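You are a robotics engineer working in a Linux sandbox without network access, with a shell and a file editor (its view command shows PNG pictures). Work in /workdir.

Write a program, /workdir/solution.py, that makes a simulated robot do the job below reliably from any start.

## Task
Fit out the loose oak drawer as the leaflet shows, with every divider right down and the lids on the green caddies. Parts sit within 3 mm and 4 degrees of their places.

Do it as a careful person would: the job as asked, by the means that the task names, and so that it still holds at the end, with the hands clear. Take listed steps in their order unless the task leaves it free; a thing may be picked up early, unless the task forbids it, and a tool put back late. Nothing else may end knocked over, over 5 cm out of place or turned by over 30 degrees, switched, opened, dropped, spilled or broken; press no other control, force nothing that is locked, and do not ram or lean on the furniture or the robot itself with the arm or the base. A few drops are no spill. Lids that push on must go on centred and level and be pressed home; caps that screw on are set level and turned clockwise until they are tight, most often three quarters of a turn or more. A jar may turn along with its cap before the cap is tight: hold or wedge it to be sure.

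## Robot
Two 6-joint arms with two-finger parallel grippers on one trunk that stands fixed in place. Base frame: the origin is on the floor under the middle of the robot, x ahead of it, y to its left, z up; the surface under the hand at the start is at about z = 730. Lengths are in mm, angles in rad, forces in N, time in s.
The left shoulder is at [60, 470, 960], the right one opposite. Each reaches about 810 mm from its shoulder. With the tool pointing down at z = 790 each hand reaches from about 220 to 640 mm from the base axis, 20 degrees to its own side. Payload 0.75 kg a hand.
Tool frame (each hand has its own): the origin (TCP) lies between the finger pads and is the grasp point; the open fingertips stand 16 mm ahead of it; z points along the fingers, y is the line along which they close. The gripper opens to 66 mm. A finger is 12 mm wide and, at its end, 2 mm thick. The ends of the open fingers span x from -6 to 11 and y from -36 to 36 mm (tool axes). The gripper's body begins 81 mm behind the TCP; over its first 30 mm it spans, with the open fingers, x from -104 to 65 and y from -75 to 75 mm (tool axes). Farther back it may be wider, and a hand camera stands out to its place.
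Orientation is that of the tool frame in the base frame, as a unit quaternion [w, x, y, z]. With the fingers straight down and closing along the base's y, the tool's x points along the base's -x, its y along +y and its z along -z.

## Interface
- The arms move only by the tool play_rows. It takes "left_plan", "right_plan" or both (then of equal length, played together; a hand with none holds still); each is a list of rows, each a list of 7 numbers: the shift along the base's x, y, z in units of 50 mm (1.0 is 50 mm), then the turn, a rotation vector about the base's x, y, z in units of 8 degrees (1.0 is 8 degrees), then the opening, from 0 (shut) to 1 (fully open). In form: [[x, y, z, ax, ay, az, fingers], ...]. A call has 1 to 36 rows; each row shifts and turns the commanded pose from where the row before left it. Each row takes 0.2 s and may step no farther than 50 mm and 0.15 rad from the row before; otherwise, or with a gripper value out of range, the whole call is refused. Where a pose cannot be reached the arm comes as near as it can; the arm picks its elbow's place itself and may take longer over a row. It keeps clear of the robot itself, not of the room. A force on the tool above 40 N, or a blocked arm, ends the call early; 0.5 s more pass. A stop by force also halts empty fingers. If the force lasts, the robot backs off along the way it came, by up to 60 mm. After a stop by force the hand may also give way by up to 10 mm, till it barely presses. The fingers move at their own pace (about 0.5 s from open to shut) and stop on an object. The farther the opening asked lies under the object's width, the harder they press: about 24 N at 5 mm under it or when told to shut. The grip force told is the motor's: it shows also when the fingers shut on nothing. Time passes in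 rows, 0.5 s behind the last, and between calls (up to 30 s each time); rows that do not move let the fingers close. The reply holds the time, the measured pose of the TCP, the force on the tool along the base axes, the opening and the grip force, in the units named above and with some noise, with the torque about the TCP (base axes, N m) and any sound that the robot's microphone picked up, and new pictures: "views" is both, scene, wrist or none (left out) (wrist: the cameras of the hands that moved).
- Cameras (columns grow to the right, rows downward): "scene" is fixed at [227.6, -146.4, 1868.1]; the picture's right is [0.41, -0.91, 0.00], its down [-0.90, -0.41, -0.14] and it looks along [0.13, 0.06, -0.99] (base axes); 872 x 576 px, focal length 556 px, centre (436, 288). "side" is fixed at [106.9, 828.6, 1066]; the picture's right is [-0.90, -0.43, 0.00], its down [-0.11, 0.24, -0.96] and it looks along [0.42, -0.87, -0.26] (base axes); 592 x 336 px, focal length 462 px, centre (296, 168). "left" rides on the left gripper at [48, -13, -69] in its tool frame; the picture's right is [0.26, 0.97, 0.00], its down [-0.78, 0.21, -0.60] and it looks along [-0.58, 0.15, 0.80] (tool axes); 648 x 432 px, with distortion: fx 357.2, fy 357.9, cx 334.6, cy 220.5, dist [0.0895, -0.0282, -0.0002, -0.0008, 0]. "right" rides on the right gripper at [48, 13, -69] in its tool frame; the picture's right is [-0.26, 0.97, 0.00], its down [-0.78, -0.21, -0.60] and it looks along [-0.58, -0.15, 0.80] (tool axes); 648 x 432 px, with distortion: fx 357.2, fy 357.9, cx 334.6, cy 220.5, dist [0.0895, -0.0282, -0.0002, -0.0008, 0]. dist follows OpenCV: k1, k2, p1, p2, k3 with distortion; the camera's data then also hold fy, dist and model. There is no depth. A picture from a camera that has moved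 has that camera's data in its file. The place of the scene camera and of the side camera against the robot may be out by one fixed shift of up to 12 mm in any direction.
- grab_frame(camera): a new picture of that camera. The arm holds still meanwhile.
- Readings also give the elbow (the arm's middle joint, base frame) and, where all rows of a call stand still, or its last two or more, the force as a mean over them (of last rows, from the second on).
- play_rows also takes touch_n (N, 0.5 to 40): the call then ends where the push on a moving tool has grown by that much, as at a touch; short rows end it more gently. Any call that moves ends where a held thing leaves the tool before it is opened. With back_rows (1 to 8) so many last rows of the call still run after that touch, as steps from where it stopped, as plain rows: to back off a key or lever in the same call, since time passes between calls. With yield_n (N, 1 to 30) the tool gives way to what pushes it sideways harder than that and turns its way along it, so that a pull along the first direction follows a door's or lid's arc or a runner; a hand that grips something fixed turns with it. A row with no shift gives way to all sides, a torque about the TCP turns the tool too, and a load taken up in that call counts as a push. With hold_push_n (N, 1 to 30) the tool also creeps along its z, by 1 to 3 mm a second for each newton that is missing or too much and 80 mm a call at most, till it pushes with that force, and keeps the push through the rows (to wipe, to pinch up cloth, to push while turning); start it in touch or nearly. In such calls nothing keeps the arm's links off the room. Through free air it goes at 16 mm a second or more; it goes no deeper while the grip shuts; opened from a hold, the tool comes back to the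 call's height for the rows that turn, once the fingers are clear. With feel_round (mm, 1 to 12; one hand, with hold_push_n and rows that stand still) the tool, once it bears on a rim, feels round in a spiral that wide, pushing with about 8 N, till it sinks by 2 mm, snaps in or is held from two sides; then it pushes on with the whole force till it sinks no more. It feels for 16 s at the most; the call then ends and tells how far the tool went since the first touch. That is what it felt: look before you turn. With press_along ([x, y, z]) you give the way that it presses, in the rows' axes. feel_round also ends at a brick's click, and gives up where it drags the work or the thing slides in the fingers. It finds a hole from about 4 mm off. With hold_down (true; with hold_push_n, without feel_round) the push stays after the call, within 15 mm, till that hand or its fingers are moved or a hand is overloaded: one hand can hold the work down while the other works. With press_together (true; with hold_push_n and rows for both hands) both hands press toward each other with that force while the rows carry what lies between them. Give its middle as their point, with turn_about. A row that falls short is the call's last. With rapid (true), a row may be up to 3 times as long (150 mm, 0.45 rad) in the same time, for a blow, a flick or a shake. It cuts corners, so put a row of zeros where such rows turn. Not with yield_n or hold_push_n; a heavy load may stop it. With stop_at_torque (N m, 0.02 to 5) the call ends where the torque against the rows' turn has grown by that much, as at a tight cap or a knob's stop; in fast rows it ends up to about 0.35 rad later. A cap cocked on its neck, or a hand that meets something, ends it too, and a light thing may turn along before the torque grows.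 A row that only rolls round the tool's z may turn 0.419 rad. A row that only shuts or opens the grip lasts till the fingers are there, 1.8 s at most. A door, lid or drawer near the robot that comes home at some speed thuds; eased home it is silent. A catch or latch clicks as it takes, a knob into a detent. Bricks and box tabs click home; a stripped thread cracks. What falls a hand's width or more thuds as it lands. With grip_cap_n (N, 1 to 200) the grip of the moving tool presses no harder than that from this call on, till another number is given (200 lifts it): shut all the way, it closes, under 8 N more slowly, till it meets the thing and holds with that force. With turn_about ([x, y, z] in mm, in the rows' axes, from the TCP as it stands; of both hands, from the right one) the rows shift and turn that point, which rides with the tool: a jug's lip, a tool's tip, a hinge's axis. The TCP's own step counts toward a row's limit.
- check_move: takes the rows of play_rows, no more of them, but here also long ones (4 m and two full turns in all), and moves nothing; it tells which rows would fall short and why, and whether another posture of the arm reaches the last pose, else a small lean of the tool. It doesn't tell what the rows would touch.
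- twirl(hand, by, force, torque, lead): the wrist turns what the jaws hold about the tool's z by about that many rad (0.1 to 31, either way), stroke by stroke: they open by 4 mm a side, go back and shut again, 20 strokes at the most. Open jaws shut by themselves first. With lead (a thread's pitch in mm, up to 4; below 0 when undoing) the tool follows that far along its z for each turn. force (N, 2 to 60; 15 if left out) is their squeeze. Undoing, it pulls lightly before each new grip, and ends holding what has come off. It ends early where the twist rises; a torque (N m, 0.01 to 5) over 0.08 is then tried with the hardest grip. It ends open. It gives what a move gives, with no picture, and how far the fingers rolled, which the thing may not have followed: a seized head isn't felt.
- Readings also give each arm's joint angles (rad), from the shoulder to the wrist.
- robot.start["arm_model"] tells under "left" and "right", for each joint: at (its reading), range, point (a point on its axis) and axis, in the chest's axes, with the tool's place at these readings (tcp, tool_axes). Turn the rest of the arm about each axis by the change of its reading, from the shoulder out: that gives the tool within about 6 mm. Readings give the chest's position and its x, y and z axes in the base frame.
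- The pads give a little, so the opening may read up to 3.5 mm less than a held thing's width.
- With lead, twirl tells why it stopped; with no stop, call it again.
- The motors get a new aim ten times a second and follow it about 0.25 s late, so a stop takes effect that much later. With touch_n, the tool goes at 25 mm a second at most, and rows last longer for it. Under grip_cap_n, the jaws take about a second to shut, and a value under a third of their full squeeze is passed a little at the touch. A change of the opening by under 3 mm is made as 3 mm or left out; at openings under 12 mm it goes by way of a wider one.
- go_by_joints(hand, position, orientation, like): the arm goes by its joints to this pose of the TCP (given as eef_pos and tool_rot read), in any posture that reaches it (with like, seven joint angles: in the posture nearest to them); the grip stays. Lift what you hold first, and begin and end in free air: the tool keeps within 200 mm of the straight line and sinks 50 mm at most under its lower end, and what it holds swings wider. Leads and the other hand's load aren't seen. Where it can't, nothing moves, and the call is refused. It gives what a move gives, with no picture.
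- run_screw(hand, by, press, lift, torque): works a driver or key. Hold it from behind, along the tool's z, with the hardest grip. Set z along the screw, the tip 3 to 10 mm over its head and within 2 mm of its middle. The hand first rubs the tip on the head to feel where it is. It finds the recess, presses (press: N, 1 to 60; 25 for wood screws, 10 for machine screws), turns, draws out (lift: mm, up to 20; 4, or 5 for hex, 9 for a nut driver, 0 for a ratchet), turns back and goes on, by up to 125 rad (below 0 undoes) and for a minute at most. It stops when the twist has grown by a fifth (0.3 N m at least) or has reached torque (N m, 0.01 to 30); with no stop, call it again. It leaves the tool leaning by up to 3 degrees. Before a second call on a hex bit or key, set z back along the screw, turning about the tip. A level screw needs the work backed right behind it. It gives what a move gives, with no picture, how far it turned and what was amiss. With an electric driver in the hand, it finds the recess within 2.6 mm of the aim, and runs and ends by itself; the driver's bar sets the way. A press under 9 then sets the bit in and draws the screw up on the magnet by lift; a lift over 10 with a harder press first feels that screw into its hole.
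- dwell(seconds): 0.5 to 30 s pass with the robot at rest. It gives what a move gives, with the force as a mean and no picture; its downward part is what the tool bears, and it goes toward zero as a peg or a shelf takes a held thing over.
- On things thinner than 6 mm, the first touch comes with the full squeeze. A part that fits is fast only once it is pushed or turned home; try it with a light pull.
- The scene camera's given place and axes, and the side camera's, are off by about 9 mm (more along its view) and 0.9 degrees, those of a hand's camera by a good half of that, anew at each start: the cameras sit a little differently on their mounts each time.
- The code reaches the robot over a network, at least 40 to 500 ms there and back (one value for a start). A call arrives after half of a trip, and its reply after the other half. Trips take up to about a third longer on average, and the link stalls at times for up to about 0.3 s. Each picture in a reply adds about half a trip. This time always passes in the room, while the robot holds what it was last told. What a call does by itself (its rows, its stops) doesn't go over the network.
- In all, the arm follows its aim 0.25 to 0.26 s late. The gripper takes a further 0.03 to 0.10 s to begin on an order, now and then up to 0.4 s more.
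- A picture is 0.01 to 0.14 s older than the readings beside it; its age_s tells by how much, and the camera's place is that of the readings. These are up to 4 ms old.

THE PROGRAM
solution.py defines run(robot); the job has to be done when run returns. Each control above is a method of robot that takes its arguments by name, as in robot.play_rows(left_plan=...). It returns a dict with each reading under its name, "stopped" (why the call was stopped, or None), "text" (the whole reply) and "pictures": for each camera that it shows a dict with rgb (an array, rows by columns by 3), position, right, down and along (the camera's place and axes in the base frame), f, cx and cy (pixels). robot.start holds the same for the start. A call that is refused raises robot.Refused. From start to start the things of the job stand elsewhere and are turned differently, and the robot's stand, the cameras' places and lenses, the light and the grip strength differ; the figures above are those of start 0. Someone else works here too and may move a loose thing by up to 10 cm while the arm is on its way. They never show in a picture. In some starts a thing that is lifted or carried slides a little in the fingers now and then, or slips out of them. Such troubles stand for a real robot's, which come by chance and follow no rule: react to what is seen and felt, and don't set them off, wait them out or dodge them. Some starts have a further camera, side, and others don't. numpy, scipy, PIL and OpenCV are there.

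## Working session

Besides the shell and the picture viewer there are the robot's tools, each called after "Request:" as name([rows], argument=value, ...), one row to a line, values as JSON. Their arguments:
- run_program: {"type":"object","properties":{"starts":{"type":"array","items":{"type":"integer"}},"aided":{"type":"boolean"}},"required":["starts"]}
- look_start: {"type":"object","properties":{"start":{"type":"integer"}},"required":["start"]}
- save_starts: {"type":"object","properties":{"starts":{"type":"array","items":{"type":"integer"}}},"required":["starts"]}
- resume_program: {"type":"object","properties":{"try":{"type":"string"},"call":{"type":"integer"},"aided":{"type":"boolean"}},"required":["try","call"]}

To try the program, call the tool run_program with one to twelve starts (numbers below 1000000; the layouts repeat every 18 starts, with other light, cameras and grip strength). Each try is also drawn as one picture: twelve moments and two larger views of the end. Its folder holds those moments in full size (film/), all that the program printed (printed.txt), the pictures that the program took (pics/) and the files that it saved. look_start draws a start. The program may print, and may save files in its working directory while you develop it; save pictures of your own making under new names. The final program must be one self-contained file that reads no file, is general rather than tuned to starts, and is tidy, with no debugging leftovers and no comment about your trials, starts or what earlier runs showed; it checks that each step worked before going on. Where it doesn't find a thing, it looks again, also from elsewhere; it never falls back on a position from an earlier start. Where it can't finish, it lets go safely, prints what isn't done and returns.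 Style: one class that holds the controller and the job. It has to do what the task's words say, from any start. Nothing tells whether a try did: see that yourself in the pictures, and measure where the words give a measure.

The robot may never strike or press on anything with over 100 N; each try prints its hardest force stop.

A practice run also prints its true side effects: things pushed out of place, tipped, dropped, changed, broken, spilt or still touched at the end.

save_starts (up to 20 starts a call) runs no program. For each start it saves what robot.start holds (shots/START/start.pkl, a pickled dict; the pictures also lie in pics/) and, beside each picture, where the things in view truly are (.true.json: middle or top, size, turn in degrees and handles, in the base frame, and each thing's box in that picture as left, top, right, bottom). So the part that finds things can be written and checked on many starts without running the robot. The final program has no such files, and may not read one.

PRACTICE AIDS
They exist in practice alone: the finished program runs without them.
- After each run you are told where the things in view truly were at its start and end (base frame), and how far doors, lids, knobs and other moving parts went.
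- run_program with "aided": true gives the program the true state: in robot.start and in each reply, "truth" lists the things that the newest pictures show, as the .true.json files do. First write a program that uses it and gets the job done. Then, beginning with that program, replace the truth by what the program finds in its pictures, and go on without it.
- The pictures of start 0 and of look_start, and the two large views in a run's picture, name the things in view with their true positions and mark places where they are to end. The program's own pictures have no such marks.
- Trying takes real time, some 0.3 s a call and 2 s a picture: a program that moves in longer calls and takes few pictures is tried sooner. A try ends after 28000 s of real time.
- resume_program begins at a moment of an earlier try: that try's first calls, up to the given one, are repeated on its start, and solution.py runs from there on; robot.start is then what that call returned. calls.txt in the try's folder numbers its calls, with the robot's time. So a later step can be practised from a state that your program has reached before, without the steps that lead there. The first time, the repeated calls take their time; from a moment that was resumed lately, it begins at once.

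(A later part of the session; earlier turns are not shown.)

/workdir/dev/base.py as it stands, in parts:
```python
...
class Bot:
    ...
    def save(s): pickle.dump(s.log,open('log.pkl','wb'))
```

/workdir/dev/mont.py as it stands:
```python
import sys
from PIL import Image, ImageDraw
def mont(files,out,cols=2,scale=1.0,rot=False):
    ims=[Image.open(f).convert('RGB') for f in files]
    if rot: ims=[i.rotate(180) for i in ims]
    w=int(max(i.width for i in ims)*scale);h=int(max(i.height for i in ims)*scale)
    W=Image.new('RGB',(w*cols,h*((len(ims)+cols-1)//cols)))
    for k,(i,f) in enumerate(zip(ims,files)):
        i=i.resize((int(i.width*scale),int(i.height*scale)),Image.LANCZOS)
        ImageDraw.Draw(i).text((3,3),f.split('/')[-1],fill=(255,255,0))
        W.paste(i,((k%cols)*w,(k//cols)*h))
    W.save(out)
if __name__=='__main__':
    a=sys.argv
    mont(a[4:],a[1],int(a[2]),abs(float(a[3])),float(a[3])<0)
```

View /workdir/pics/a.png

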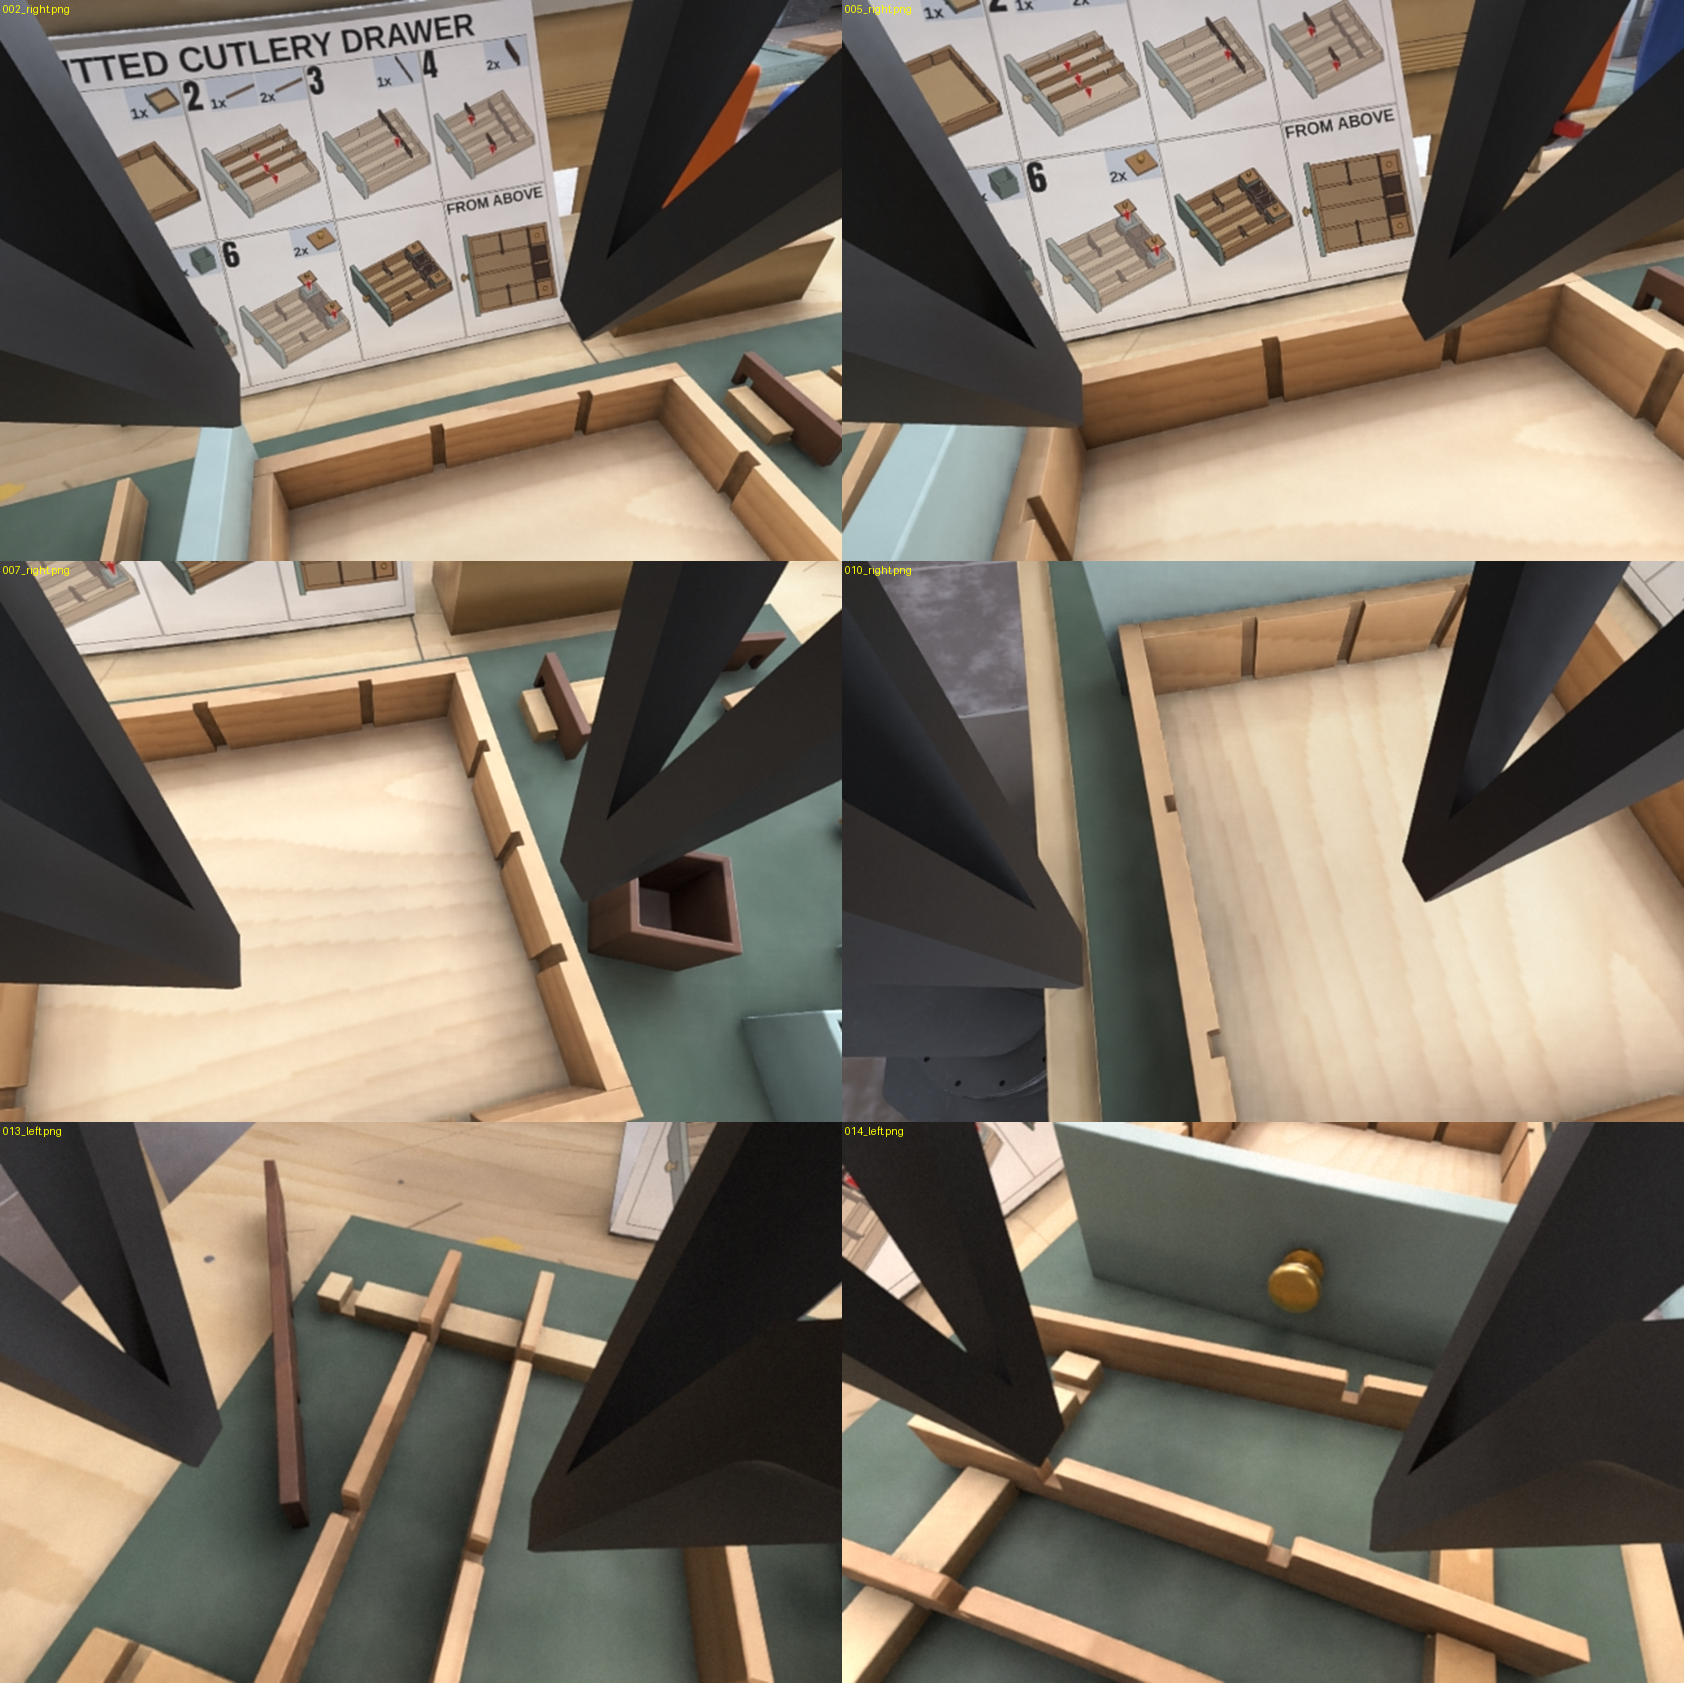

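```bash
cd /workdir; python3 -c "
from PIL import Image
i=Image.open('runs/002_start0/pics/005_right.png').rotate(180)
i.crop((110,0,450,270)).resize((1700,1350),Image.BICUBIC).save('pics/a.png')"
```

```text
(no output)
```

View /workdir/pics/a.png

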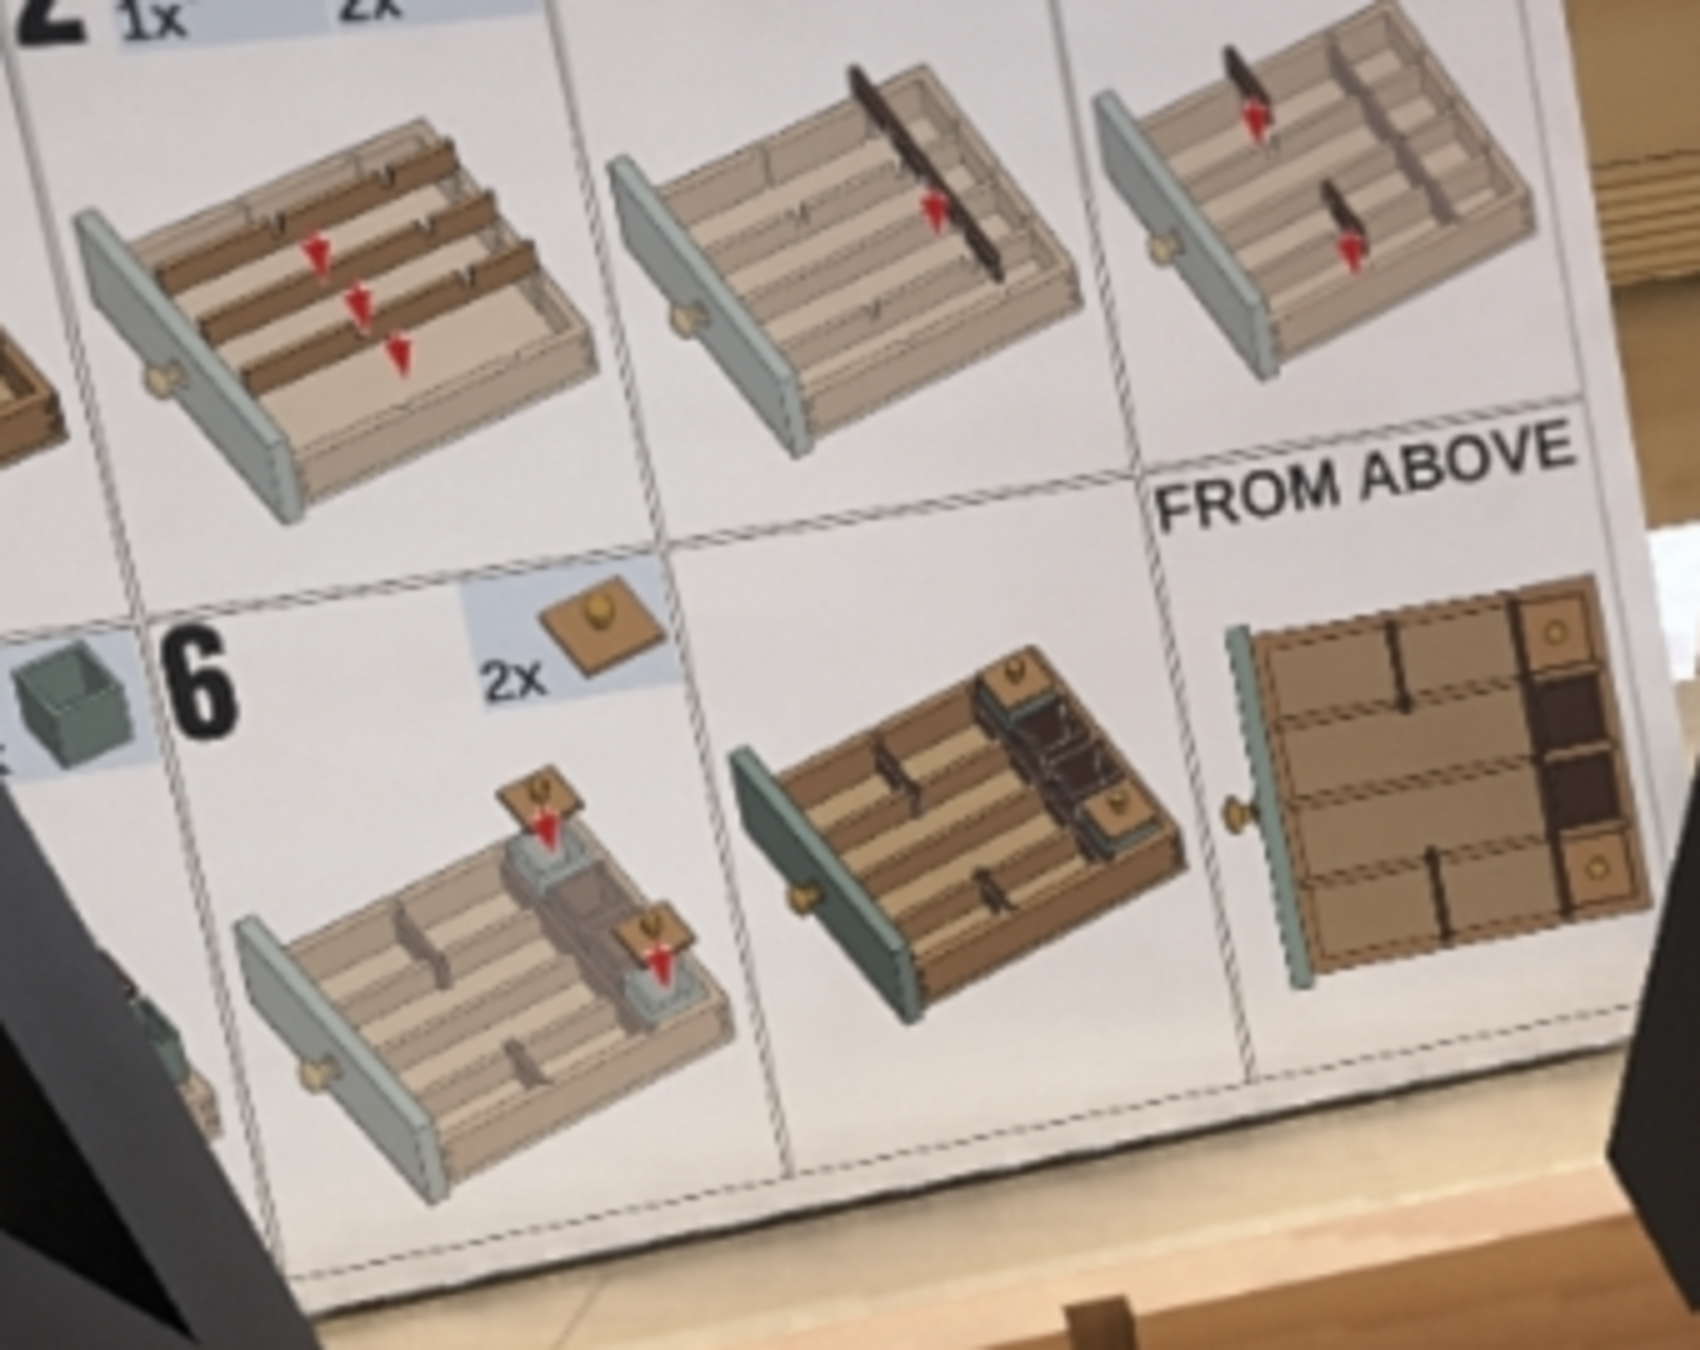

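View /workdir/runs/002_start0/film.png

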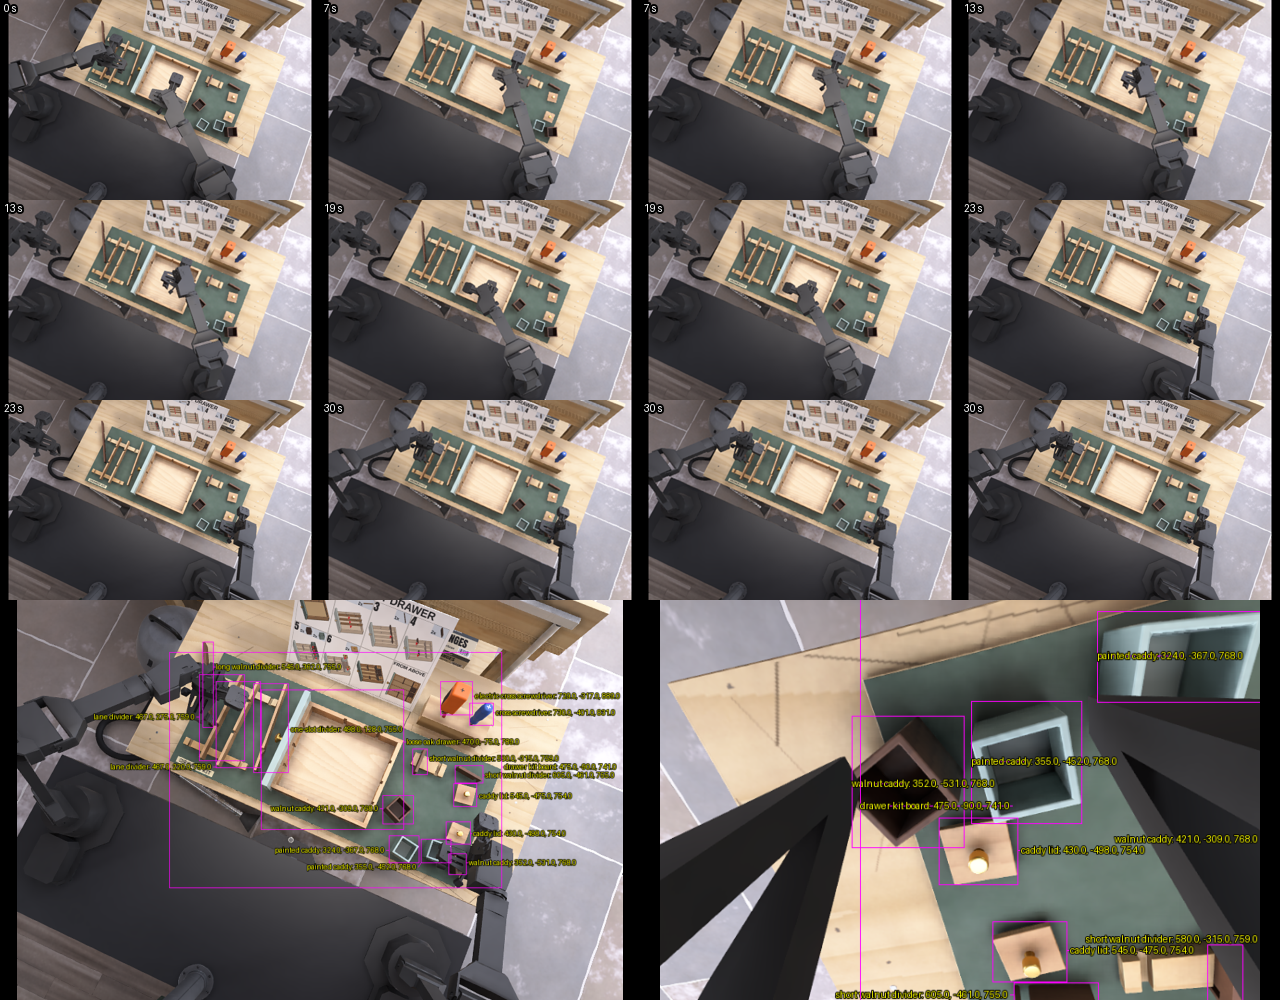

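```bash
cd /workdir
cat > dev/base.py <<'EOF'
import numpy as np, pickle, json
from scipy.spatial.transform import Rotation as Rot
DOWN = np.array([[-1.,0,0],[0,1,0],[0,0,-1]])
def Rz(d): return Rot.from_euler('z',d,degrees=True).as_matrix()
def Ry(d): return Rot.from_euler('y',d,degrees=True).as_matrix()
def Rx(d): return Rot.from_euler('x',d,degrees=True).as_matrix()
def q2m(q): return Rot.from_quat([q[1],q[2],q[3],q[0]]).as_matrix()
def m2q(R): q=Rot.from_matrix(R).as_quat(); return [q[3],q[0],q[1],q[2]]
SG={'left':-1,'right':1}
UP=np.hypot(300,60); OFF=np.arctan2(60,300); FORE=300.; TOOL=199.7
def shoulder(h): return np.array([60,-470.*SG[h],960])
def fk(h,q):
    s=SG[h]; d=np.degrees(q)
    A=Rz(s*d[0]); B=A@Ry(d[1]); C=B@Ry(d[2])
    R=C@Rz(s*d[3])@Ry(d[4])@Rz(s*d[5])
    return shoulder(h)+B@[60,0,300]+C@[0,0,FORE]+R@[0,0,TOOL],R
def ik(h,p,R):
    s=SG[h]; w=p-R[:,2]*TOOL-shoulder(h); L=np.linalg.norm(w)
    c=(L*L-UP*UP-FORE*FORE)/(2*UP*FORE)
    if c>1: return None
    e=np.arccos(c); az=np.arctan2(w[1],w[0])
    a=np.arctan2(np.hypot(w[0],w[1]),w[2])-np.arctan2(FORE*np.sin(e),UP+FORE*np.cos(e))
    q2=a-OFF; q4=e+OFF
    M=(Rz(np.degrees(az))@Ry(np.degrees(q2+q4))).T@R
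    return np.array([s*az,q2,q4,s*np.arctan2(M[1,2],M[0,2]),np.arccos(M[2,2]),s*np.arctan2(M[2,1],-M[2,0])])
def reach(h,p,R): return np.linalg.norm(np.array(p)-R[:,2]*TOOL-shoulder(h))
class Bot:
    def __init__(s, robot):
        s.r=robot; s.last=robot.start; s.log=[]
        s.cmd={h:[np.array(robot.start[h+'_eef_pos']), q2m(robot.start[h+'_tool_rot']), 1.0] for h in ('left','right')}
        s.log.append(dict(tag='start',h='',cmd=None,rep=dict(robot.start)))
    def pose(s,h): return np.array(s.last[h+'_eef_pos']), q2m(s.last[h+'_tool_rot'])
    def rows(s,h,p=None,R=None,g=None,step=40,n=None,hold=0):
        p0,R0,g0=s.cmd[h]
        p=p0 if p is None else np.array(p,float); R=R0 if R is None else R; g=g0 if g is None else g
        assert reach(h,p,R)<603,(h,p,reach(h,p,R))
        rv=Rot.from_matrix(R@R0.T).as_rotvec()
        w0=p0-R0[:,2]*TOOL; w1=p-R[:,2]*TOOL
        if n is None: n=int(max(1,np.ceil(np.linalg.norm(p-p0)/step),np.ceil(np.linalg.norm(rv)/0.14)))
        P=[w0+(w1-w0)*k/n+(Rot.from_rotvec(rv*k/n).as_matrix()@R0)[:,2]*TOOL for k in range(n+1)]
        s.cmd[h]=[p,R,g]
        return [list((P[k+1]-P[k])/50)+list(np.degrees(rv)/8/n)+[g] for k in range(n)]+[[0]*6+[g]]*hold
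    def go(s,h,p=None,R=None,g=None,step=40,n=None,hold=0,tag='',**kw):
        rows=s.rows(h,p,R,g,step,n,hold)
        for i in range(0,len(rows),36):
            s.last=s.r.play_rows(**{h+'_plan':rows[i:i+36]},**kw)
        s.rec(h,tag)
        return s.last
    def rec(s,h,tag):
        p,R=s.pose(h)
        s.log.append(dict(tag=tag,h=h,cmd=[np.array(a) for a in s.cmd[h]],rep=dict(s.last)))
        print(tag,h,'t %.1f'%s.last['time'],'cmd',s.cmd[h][0].round(1),'err',(p-s.cmd[h][0]).round(1),'rot',np.degrees(Rot.from_matrix(R@s.cmd[h][1].T).as_rotvec()).round(1),'F',s.last[h+'_wrist_force'],'w',s.last[h+'_gripper_width'],s.last[h+'_grasp_force'],s.last['stopped'])
    def grab(s,cam,tag=''):
        s.last=s.r.grab_frame(camera=cam); s.log.append(dict(tag=tag,h=cam,cmd=None,rep=dict(s.last))); return s.last
    def save(s): pickle.dump(s.log,open('log.pkl','wb'))
EOF
cat > dev/e2.py <<'EOF'
def run(robot):
    b=Bot(robot)
    rng=np.random.default_rng(0)
    park={'left':[250,480,1050],'right':[250,-480,1050]}
    b.go('left',park['left'],DOWN)
    b.go('right',park['right'],DOWN,views='scene',tag='scene')
    D=[t for t in robot.start['truth'] if 'oak drawer' in t['name']][0]['centre']
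    for h in ('right','left'):
        k=0
        while k<22:
            yaw=rng.uniform(-100,100); 
            R=Rz(yaw)@Rx(rng.uniform(-15,15))@Ry(rng.uniform(-20,20))@DOWN
            look=R@[-0.58,0,0.8]
            z=rng.uniform(880,1000)
            tgt=np.array([D[0]+rng.uniform(-90,90),D[1]-20+rng.uniform(-90,90),760])
            cam=tgt+look*((z+69-760)/look[2])
            p=cam-R@[48,0,-69]
            if reach(h,p,R)>592 or p[0]<260 or p[2]<880: continue
            b.go(h,p,R,hold=2,views='wrist',tag='cal'); k+=1
        for g in (0.6,0.3,0.12,0.0):
            b.go(h,g=g,hold=4,views='wrist',tag='fing')
        b.go(h,park[h],DOWN,g=1)
    b.save()
EOF
cat dev/base.py dev/e2.py > solution.py; python3 -c "
import sys; sys.path.insert(0,'dev')
from base import *
s=pickle.load(open('shots/0/start.pkl','rb'))
for h in SG:
    q=np.delete(s['arm_model'][h]['at'],2); p,R=fk(h,q); print(p,s['arm_model'][h]['tcp'],R.T.round(4),q,ik(h,p,R))
"
```

```text
[388.04502293 155.73990702 970.07994193] [387.8, 156.0, 10.2] [[-0.9999  0.001   0.01  ]
 [ 0.0011  1.      0.0079]
 [-0.01    0.0079 -0.9999]] [7.63410e-01 3.57090e-01 1.38230e+00 1.22000e-03 1.41494e+00 7.62190e-01] [7.63410e-01 3.57090e-01 1.38230e+00 1.22000e-03 1.41494e+00 7.62190e-01]
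[ 324.07479276 -143.21379913 1017.18102729] [323.9, -143.6, 57.2] [[-1.     -0.0027  0.0072]
 [-0.0027  1.     -0.0072]
 [-0.0072 -0.0072 -0.9999]] [8.90640e-01 2.16600e-01 1.43169e+00 1.05000e-03 1.50343e+00 8.87850e-01] [8.90640e-01 2.16600e-01 1.43169e+00 1.05000e-03 1.50343e+00 8.87850e-01]
```

Request:
run_program(starts=[2,14], aided=true)

```text
start 2: the program ran to its end; ended at 170 s after 56 calls; force stops 0; side effects: none; picture: runs/003_start2/film.png
truly, at the start (base frame, mm): lane divider middle [417.0, 425.0, 759.0], turned 0.0 degrees; one-slot divider middle [417.0, 315.0, 759.0], turned 0.0 degrees; lane divider middle [417.0, 370.0, 759.0], turned 0.0 degrees; long walnut divider middle [417.0, 480.0, 759.0], turned 0.0 degrees; short walnut divider middle [582.0, -159.0, 755.0], turned 60.0 degrees; short walnut divider middle [474.0, -254.0, 755.0], turned -40.0 degrees; painted caddy middle [291.0, -231.0, 768.0], turned -71.0 degrees; walnut caddy middle [305.0, -327.0, 768.0], turned -19.0 degrees; walnut caddy middle [372.0, -214.0, 768.0], turned -159.0 degrees; painted caddy middle [527.0, -419.0, 765.0], turned -123.0 degrees; caddy lid middle [398.0, -366.0, 754.0], turned 137.0 degrees; caddy lid middle [495.0, -325.0, 754.0], turned -82.0 degrees; loose oak drawer middle [420.0, 76.0, 789.0], turned -180.0 degrees; drawer kit board middle [425.0, 60.0, 741.0], turned -90.0 degrees; electric cross screwdriver middle [679.0, -167.0, 889.0], turned -90.0 degrees
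truly, at the end (base frame, mm): lane divider middle [417.0, 425.0, 759.0], turned 0.0 degrees; one-slot divider middle [417.0, 315.0, 759.0], turned 0.0 degrees; lane divider middle [417.0, 370.0, 759.0], turned 0.0 degrees; long walnut divider middle [417.0, 480.0, 759.0], turned 0.0 degrees; short walnut divider middle [582.0, -159.0, 755.0], turned 60.0 degrees; short walnut divider middle [474.0, -254.0, 755.0], turned -40.0 degrees; painted caddy middle [291.0, -231.0, 768.0], turned -71.0 degrees; walnut caddy middle [305.0, -327.0, 768.0], turned -19.0 degrees; walnut caddy middle [372.0, -214.0, 768.0], turned -159.0 degrees; painted caddy middle [527.0, -419.0, 765.0], turned -123.0 degrees; caddy lid middle [398.0, -366.0, 754.0], turned 137.0 degrees; caddy lid middle [495.0, -325.0, 754.0], turned -82.0 degrees
truly, parts that move: way bar (green end pushed in: it drives in; red: o slides from -5 (shut) to 5 (open) mm: 5 at the start, 5 to 5 on the way, 5 at the end; electric cross screwdriver shaft turns from 0 (shut) to 360 (open) degrees: 0 at the start, 0 to 0 on the way, 0 at the end
t t 111.0 cmd [340.3 135.4 921.8] err [ -2.5   2.  -11.8] rot [ 1.   1.1 -0.3] F [4.8, -8.0, -1.1] w 66.1 0.0 None
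cal left t 113.6 cmd [276.8   8.3 947.3] err [-0.3  2.4  0.3] rot [ 0.5 -0.8 -0. ] F [-5.0, 12.4, -2.6] w 66.1 0.0 None
cal left t 116.0 cmd [332.9 117.8 922.6] err [-1.3  1.1 -9.2] rot [1.6 0.5 0.1] F [7.8, -11.0, -1.1] w 66.1 0.0 None
cal left t 120.4 cmd [ 531.4  421.2 1008.8] err [-2.9 -0.3  0.5] rot [-0.7  1.4  0.3] F [-12.6, 0.1, -4.5] w 66.1 0.0 None
cal left t 125.1 cmd [299.9 104.2 949.1] err [ 1.1  2.1 -0.2] rot [ 0.3 -0.7  0.2] F [-6.2, 8.0, -2.3] w 66.1 0.0 None
cal left t 127.8 cmd [274.9  71.5 902.7] err [-3.1  4.6 -0.1] rot [-0.  -0.2  0.4] F [-4.5, 9.4, -1.4] w 66.1 0.0 None
cal left t 131.1 cmd [436.4 213.  975.9] err [-2.9  2.6  0.1] rot [-0.7  0.9  0.2] F [-10.7, 5.4, -3.1] w 66.1 0.1 None
cal left t 133.2 cmd [339.5 258.7 944.6] err [-0.6  1.3 -3. ] rot [-0.1  2.4  0.1] F [7.8, -5.5, -0.1] w 66.1 0.1 None
cal left t 135.6 cmd [282.5 124.1 986.3] err [-1.6  2.1  3.8] rot [-0.7  0.5 -0.2] F [-4.1, 8.0, -2.7] w 66.1 0.0 None
cal left t 138.2 cmd [429.8  85.9 907.8] err [-3.2 -0.2  0.6] rot [-0.2  0.2  0.2] F [-12.7, 10.4, -2.4] w 66.1 0.0 None
cal left t 140.9 cmd [414.2  93.6 968.6] err [ -1.6   0.3 -24.3] rot [1.5 2.8 0.3] F [2.6, -2.6, -4.5] w 66.1 0.1 None
cal left t 143.2 cmd [448.1 183.2 953.9] err [ -3.1   1.1 -16.1] rot [0.9 2.8 0.1] F [10.9, -8.0, 1.7] w 66.1 0.0 None
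cal left t 145.9 cmd [337.1 266.3 922.4] err [-2.4  1.3 -3.4] rot [ 0.1  2.  -0.6] F [7.5, -4.9, -0.3] w 66.1 0.0 None
cal left t 148.5 cmd [439.9 105.2 921.5] err [-2.1  0.9  1. ] rot [-0.5  1.   0. ] F [-10.9, 11.1, -3.0] w 66.1 0.2 None
cal left t 151.0 cmd [303.  169.3 927. ] err [-3.1 -1.4 -8.6] rot [ 0.6  1.9 -0.1] F [5.7, -8.8, -0.8] w 66.1 0.2 None
cal left t 156.0 cmd [416.2  51.5 918.1] err [-5.3  3.7 -1.3] rot [ 1.2 -0.5  0.1] F [-8.8, 8.3, -0.7] w 66.1 0.1 None
fing left t 158.3 cmd [416.2  51.5 918.1] err [-4.8  3.3 -1.2] rot [ 1.2 -0.5  0.1] F [-7.6, 8.6, -0.9] w 40.0 0.0 None
fing left t 160.9 cmd [416.2  51.5 918.1] err [-4.3  3.1 -1.2] rot [ 1.1 -0.6  0.1] F [-7.6, 8.2, -1.1] w 20.0 0.1 None
fing left t 163.5 cmd [416.2  51.5 918.1] err [-4.   2.9 -1.4] rot [ 1.1 -0.6  0.1] F [-3.6, 3.9, 1.7] w 8.1 0.1 None
fing left t 165.9 cmd [416.2  51.5 918.1] err [-3.9  2.8 -1.5] rot [ 1.1 -0.6  0.1] F [-3.4, 4.3, -0.2] w 0.0 26.1 None
 left t 169.5 cmd [ 250.  480. 1050.] err [ 1.6 -1.5  0.2] rot [-0.9 -0.3 -0.1] F [7.6, 0.4, 3.6] w 66.1 0.0 None

start 14: the program ran to its end; ended at 137 s after 56 calls; force stops 0; side effects: none; picture: runs/003_start14/film.png
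truly, at the start (base frame, mm): lane divider middle [468.0, 375.0, 759.0], turned 0.0 degrees; one-slot divider middle [468.0, 265.0, 759.0], turned 0.0 degrees; lane divider middle [468.0, 320.0, 759.0], turned 0.0 degrees; long walnut divider middle [468.0, 430.0, 759.0], turned 0.0 degrees; short walnut divider middle [635.0, -220.0, 755.0], turned -104.0 degrees; short walnut divider middle [580.0, -275.0, 759.0], turned 0.0 degrees; painted caddy middle [495.0, -372.0, 768.0], turned -163.0 degrees; walnut caddy middle [299.0, -396.0, 768.0], turned -110.0 degrees; walnut caddy middle [486.0, -211.0, 768.0], turned 2.0 degrees; painted caddy middle [646.0, -343.0, 768.0], turned 88.0 degrees; caddy lid middle [387.0, -380.0, 754.0], turned -8.0 degrees; caddy lid middle [571.0, -356.0, 754.0], turned -88.0 degrees; loose oak drawer middle [470.0, 25.0, 789.0], turned 180.0 degrees; drawer kit board middle [475.0, 10.0, 741.0], turned -90.0 degrees; electric cross screwdriver middle [729.0, -217.0, 889.0], turned -90.0 degrees; way bar (green end pushed in: it drives in; red: o middle [724.0, -217.0, 838.0], slid to 5.0 (shut -5.0, open 5.0)
truly, at the end (base frame, mm): lane divider middle [468.0, 375.0, 759.0], turned 0.0 degrees; one-slot divider middle [468.0, 265.0, 759.0], turned 0.0 degrees; lane divider middle [468.0, 320.0, 759.0], turned 0.0 degrees; long walnut divider middle [468.0, 430.0, 759.0], turned 0.0 degrees; short walnut divider middle [635.0, -220.0, 755.0], turned -104.0 degrees; short walnut divider middle [580.0, -275.0, 759.0], turned 0.0 degrees; painted caddy middle [495.0, -372.0, 768.0], turned -163.0 degrees; walnut caddy middle [299.0, -396.0, 768.0], turned -110.0 degrees; walnut caddy middle [486.0, -211.0, 768.0], turned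 2.0 degrees; painted caddy middle [646.0, -343.0, 768.0], turned 88.0 degrees; caddy lid middle [387.0, -380.0, 754.0], turned -8.0 degrees; caddy lid middle [571.0, -356.0, 754.0], turned -88.0 degrees
truly, parts that move: way bar (green end pushed in: it drives in; red: o slides from -5 (shut) to 5 (open) mm: 5 at the start, 5 to 5 on the way, 5 at the end
w 65.9 0.0 None
cal left t 92.5 cmd [382.9  66.8 922.6] err [0.3 2.7 0.2] rot [ 0.1 -0.3 -0.1] F [-7.3, 9.1, -2.5] w 65.9 0.1 None
cal left t 96.3 cmd [ 581.4  370.2 1008.8] err [ 0.3 -1.6 -0.8] rot [-0.1  1.7 -0.3] F [-17.4, 1.4, -5.9] w 65.9 0.0 None
cal left t 100.3 cmd [349.9  53.2 949.1] err [0.8 0.7 0. ] rot [ 0.2 -0.4 -0.1] F [-6.3, 9.1, -3.5] w 65.9 0.0 None
cal left t 102.3 cmd [324.9  20.5 902.7] err [0.4 3.  0.4] rot [-0.1  0.2  0.2] F [-3.9, 9.3, -1.0] w 65.9 0.1 None
cal left t 104.9 cmd [486.4 162.  975.9] err [-1.5  0.   0.3] rot [-0.2  1.2 -0. ] F [-16.4, 9.0, -5.2] w 65.9 0.1 None
cal left t 106.5 cmd [389.5 207.7 944.6] err [ 0.2  1.5 -7.9] rot [ 0.5  2.6 -0.2] F [9.3, -5.6, -0.7] w 65.9 0.2 None
cal left t 108.3 cmd [332.5  73.1 986.3] err [-0.1  1.3  0.8] rot [-0.4  0.9 -0.3] F [-6.6, 11.5, -5.0] w 65.9 0.1 None
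cal left t 110.7 cmd [498.1 132.2 953.9] err [-2.3 -1.4 -1.4] rot [0.3 1.9 0. ] F [-14.3, 11.4, -3.9] w 65.9 0.0 None
cal left t 112.7 cmd [387.1 215.3 922.4] err [-1.4 -0.3 -6.9] rot [ 0.8  2.4 -0.7] F [7.2, -5.9, -0.2] w 65.9 0.0 None
cal left t 114.5 cmd [353.  118.3 927. ] err [-0.6  1.9  1.5] rot [-0.2  1.3 -0.2] F [-6.1, 9.3, -2.0] w 65.9 0.1 None
cal left t 116.9 cmd [400.8  91.2 938.5] err [-1.8  0.9 -2.3] rot [ 0.   0.9 -0.6] F [-2.5, 0.7, -0.2] w 65.9 0.1 None
cal left t 119.1 cmd [464.5 142.4 984.5] err [-1.  -1.1 -0.9] rot [-0.3  1.4 -0.3] F [-13.3, 9.0, -5.5] w 65.9 0.1 None
cal left t 120.9 cmd [355.2 221.5 934.8] err [ 0.5  1.1 -4.9] rot [0.4 2.4 0.1] F [6.9, -4.7, 0.4] w 65.9 0.1 None
cal left t 122.5 cmd [379.8 118.6 957. ] err [-1.3  2.9 -0.1] rot [-0.3  1.4 -0.3] F [-4.5, 6.6, -1.1] w 65.9 0.0 None
cal left t 124.4 cmd [313.4 111.8 974.8] err [0.3 1.7 1.1] rot [-0.3  0.7 -0.1] F [-6.6, 9.7, -3.6] w 65.9 0.1 None
cal left t 126.4 cmd [395.2  70.4 918.5] err [-1.2  2.1 -0.4] rot [0.2 1.6 0.3] F [-8.6, 11.4, -1.7] w 65.9 0.1 None
fing left t 128.2 cmd [395.2  70.4 918.5] err [-0.5  1.5 -0.3] rot [ 0.2  1.7 -0.2] F [-7.8, 9.0, -1.8] w 39.9 0.0 None
fing left t 130.0 cmd [395.2  70.4 918.5] err [ 0.7  0.8 -0.7] rot [ 0.   1.2 -0.2] F [3.3, -3.4, 3.1] w 19.9 0.0 None
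fing left t 131.8 cmd [395.2  70.4 918.5] err [ 0.6  1.  -0.9] rot [ 0.1  1.3 -0.2] F [-4.0, 5.7, -0.1] w 8.0 0.1 None
fing left t 133.7 cmd [395.2  70.4 918.5] err [ 0.6  0.9 -1.2] rot [ 0.1  1.5 -0.2] F [-0.1, -0.4, 1.6] w 0.0 15.6 None
 left t 136.7 cmd [ 250.  480. 1050.] err [ 2.3 -1.5  1.2] rot [-0.7  0.6 -0.8] F [3.2, -1.7, -0.9] w 65.5 0.1 None
```

```bash
cd /workdir; P=runs/003_start2/pics; ls $P | grep png | tr '\n' ' '; python3 - <<'EOF'
import sys,glob; sys.path.insert(0,'dev')
from mont import mont
r=sorted(glob.glob('runs/003_start2/pics/*right.png')); l=sorted(glob.glob('runs/003_start2/pics/*left.png'))
mont(r[-5:]+[l[-5],l[-2],l[-1],'runs/003_start2/pics/002_scene.png'][:3],'pics/a.png',3,0.9)
EOF
```

```text
000_left.png 000_right.png 000_scene.png 000_side.png 002_scene.png 003_right.png 004_right.png 006_right.png 007_right.png 009_right.png 011_right.png 012_right.png 014_right.png 015_right.png 016_right.png 018_right.png 019_right.png 020_right.png 022_right.png 023_right.png 025_right.png 026_right.png 028_right.png 029_right.png 031_right.png 032_right.png 034_right.png 035_right.png 037_right.png 038_right.png 039_right.png 042_left.png 044_left.png 045_left.png 047_left.png 048_left.png 050_left.png 051_left.png 053_left.png 054_left.png 055_left.png 057_left.png 058_left.png 060_left.png 061_left.png 062_left.png 064_left.png 065_left.png 066_left.png 068_left.png 069_left.png 070_left.png 072_left.png 073_left.png 074_left.png 076_left.png 077_left.png 
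```

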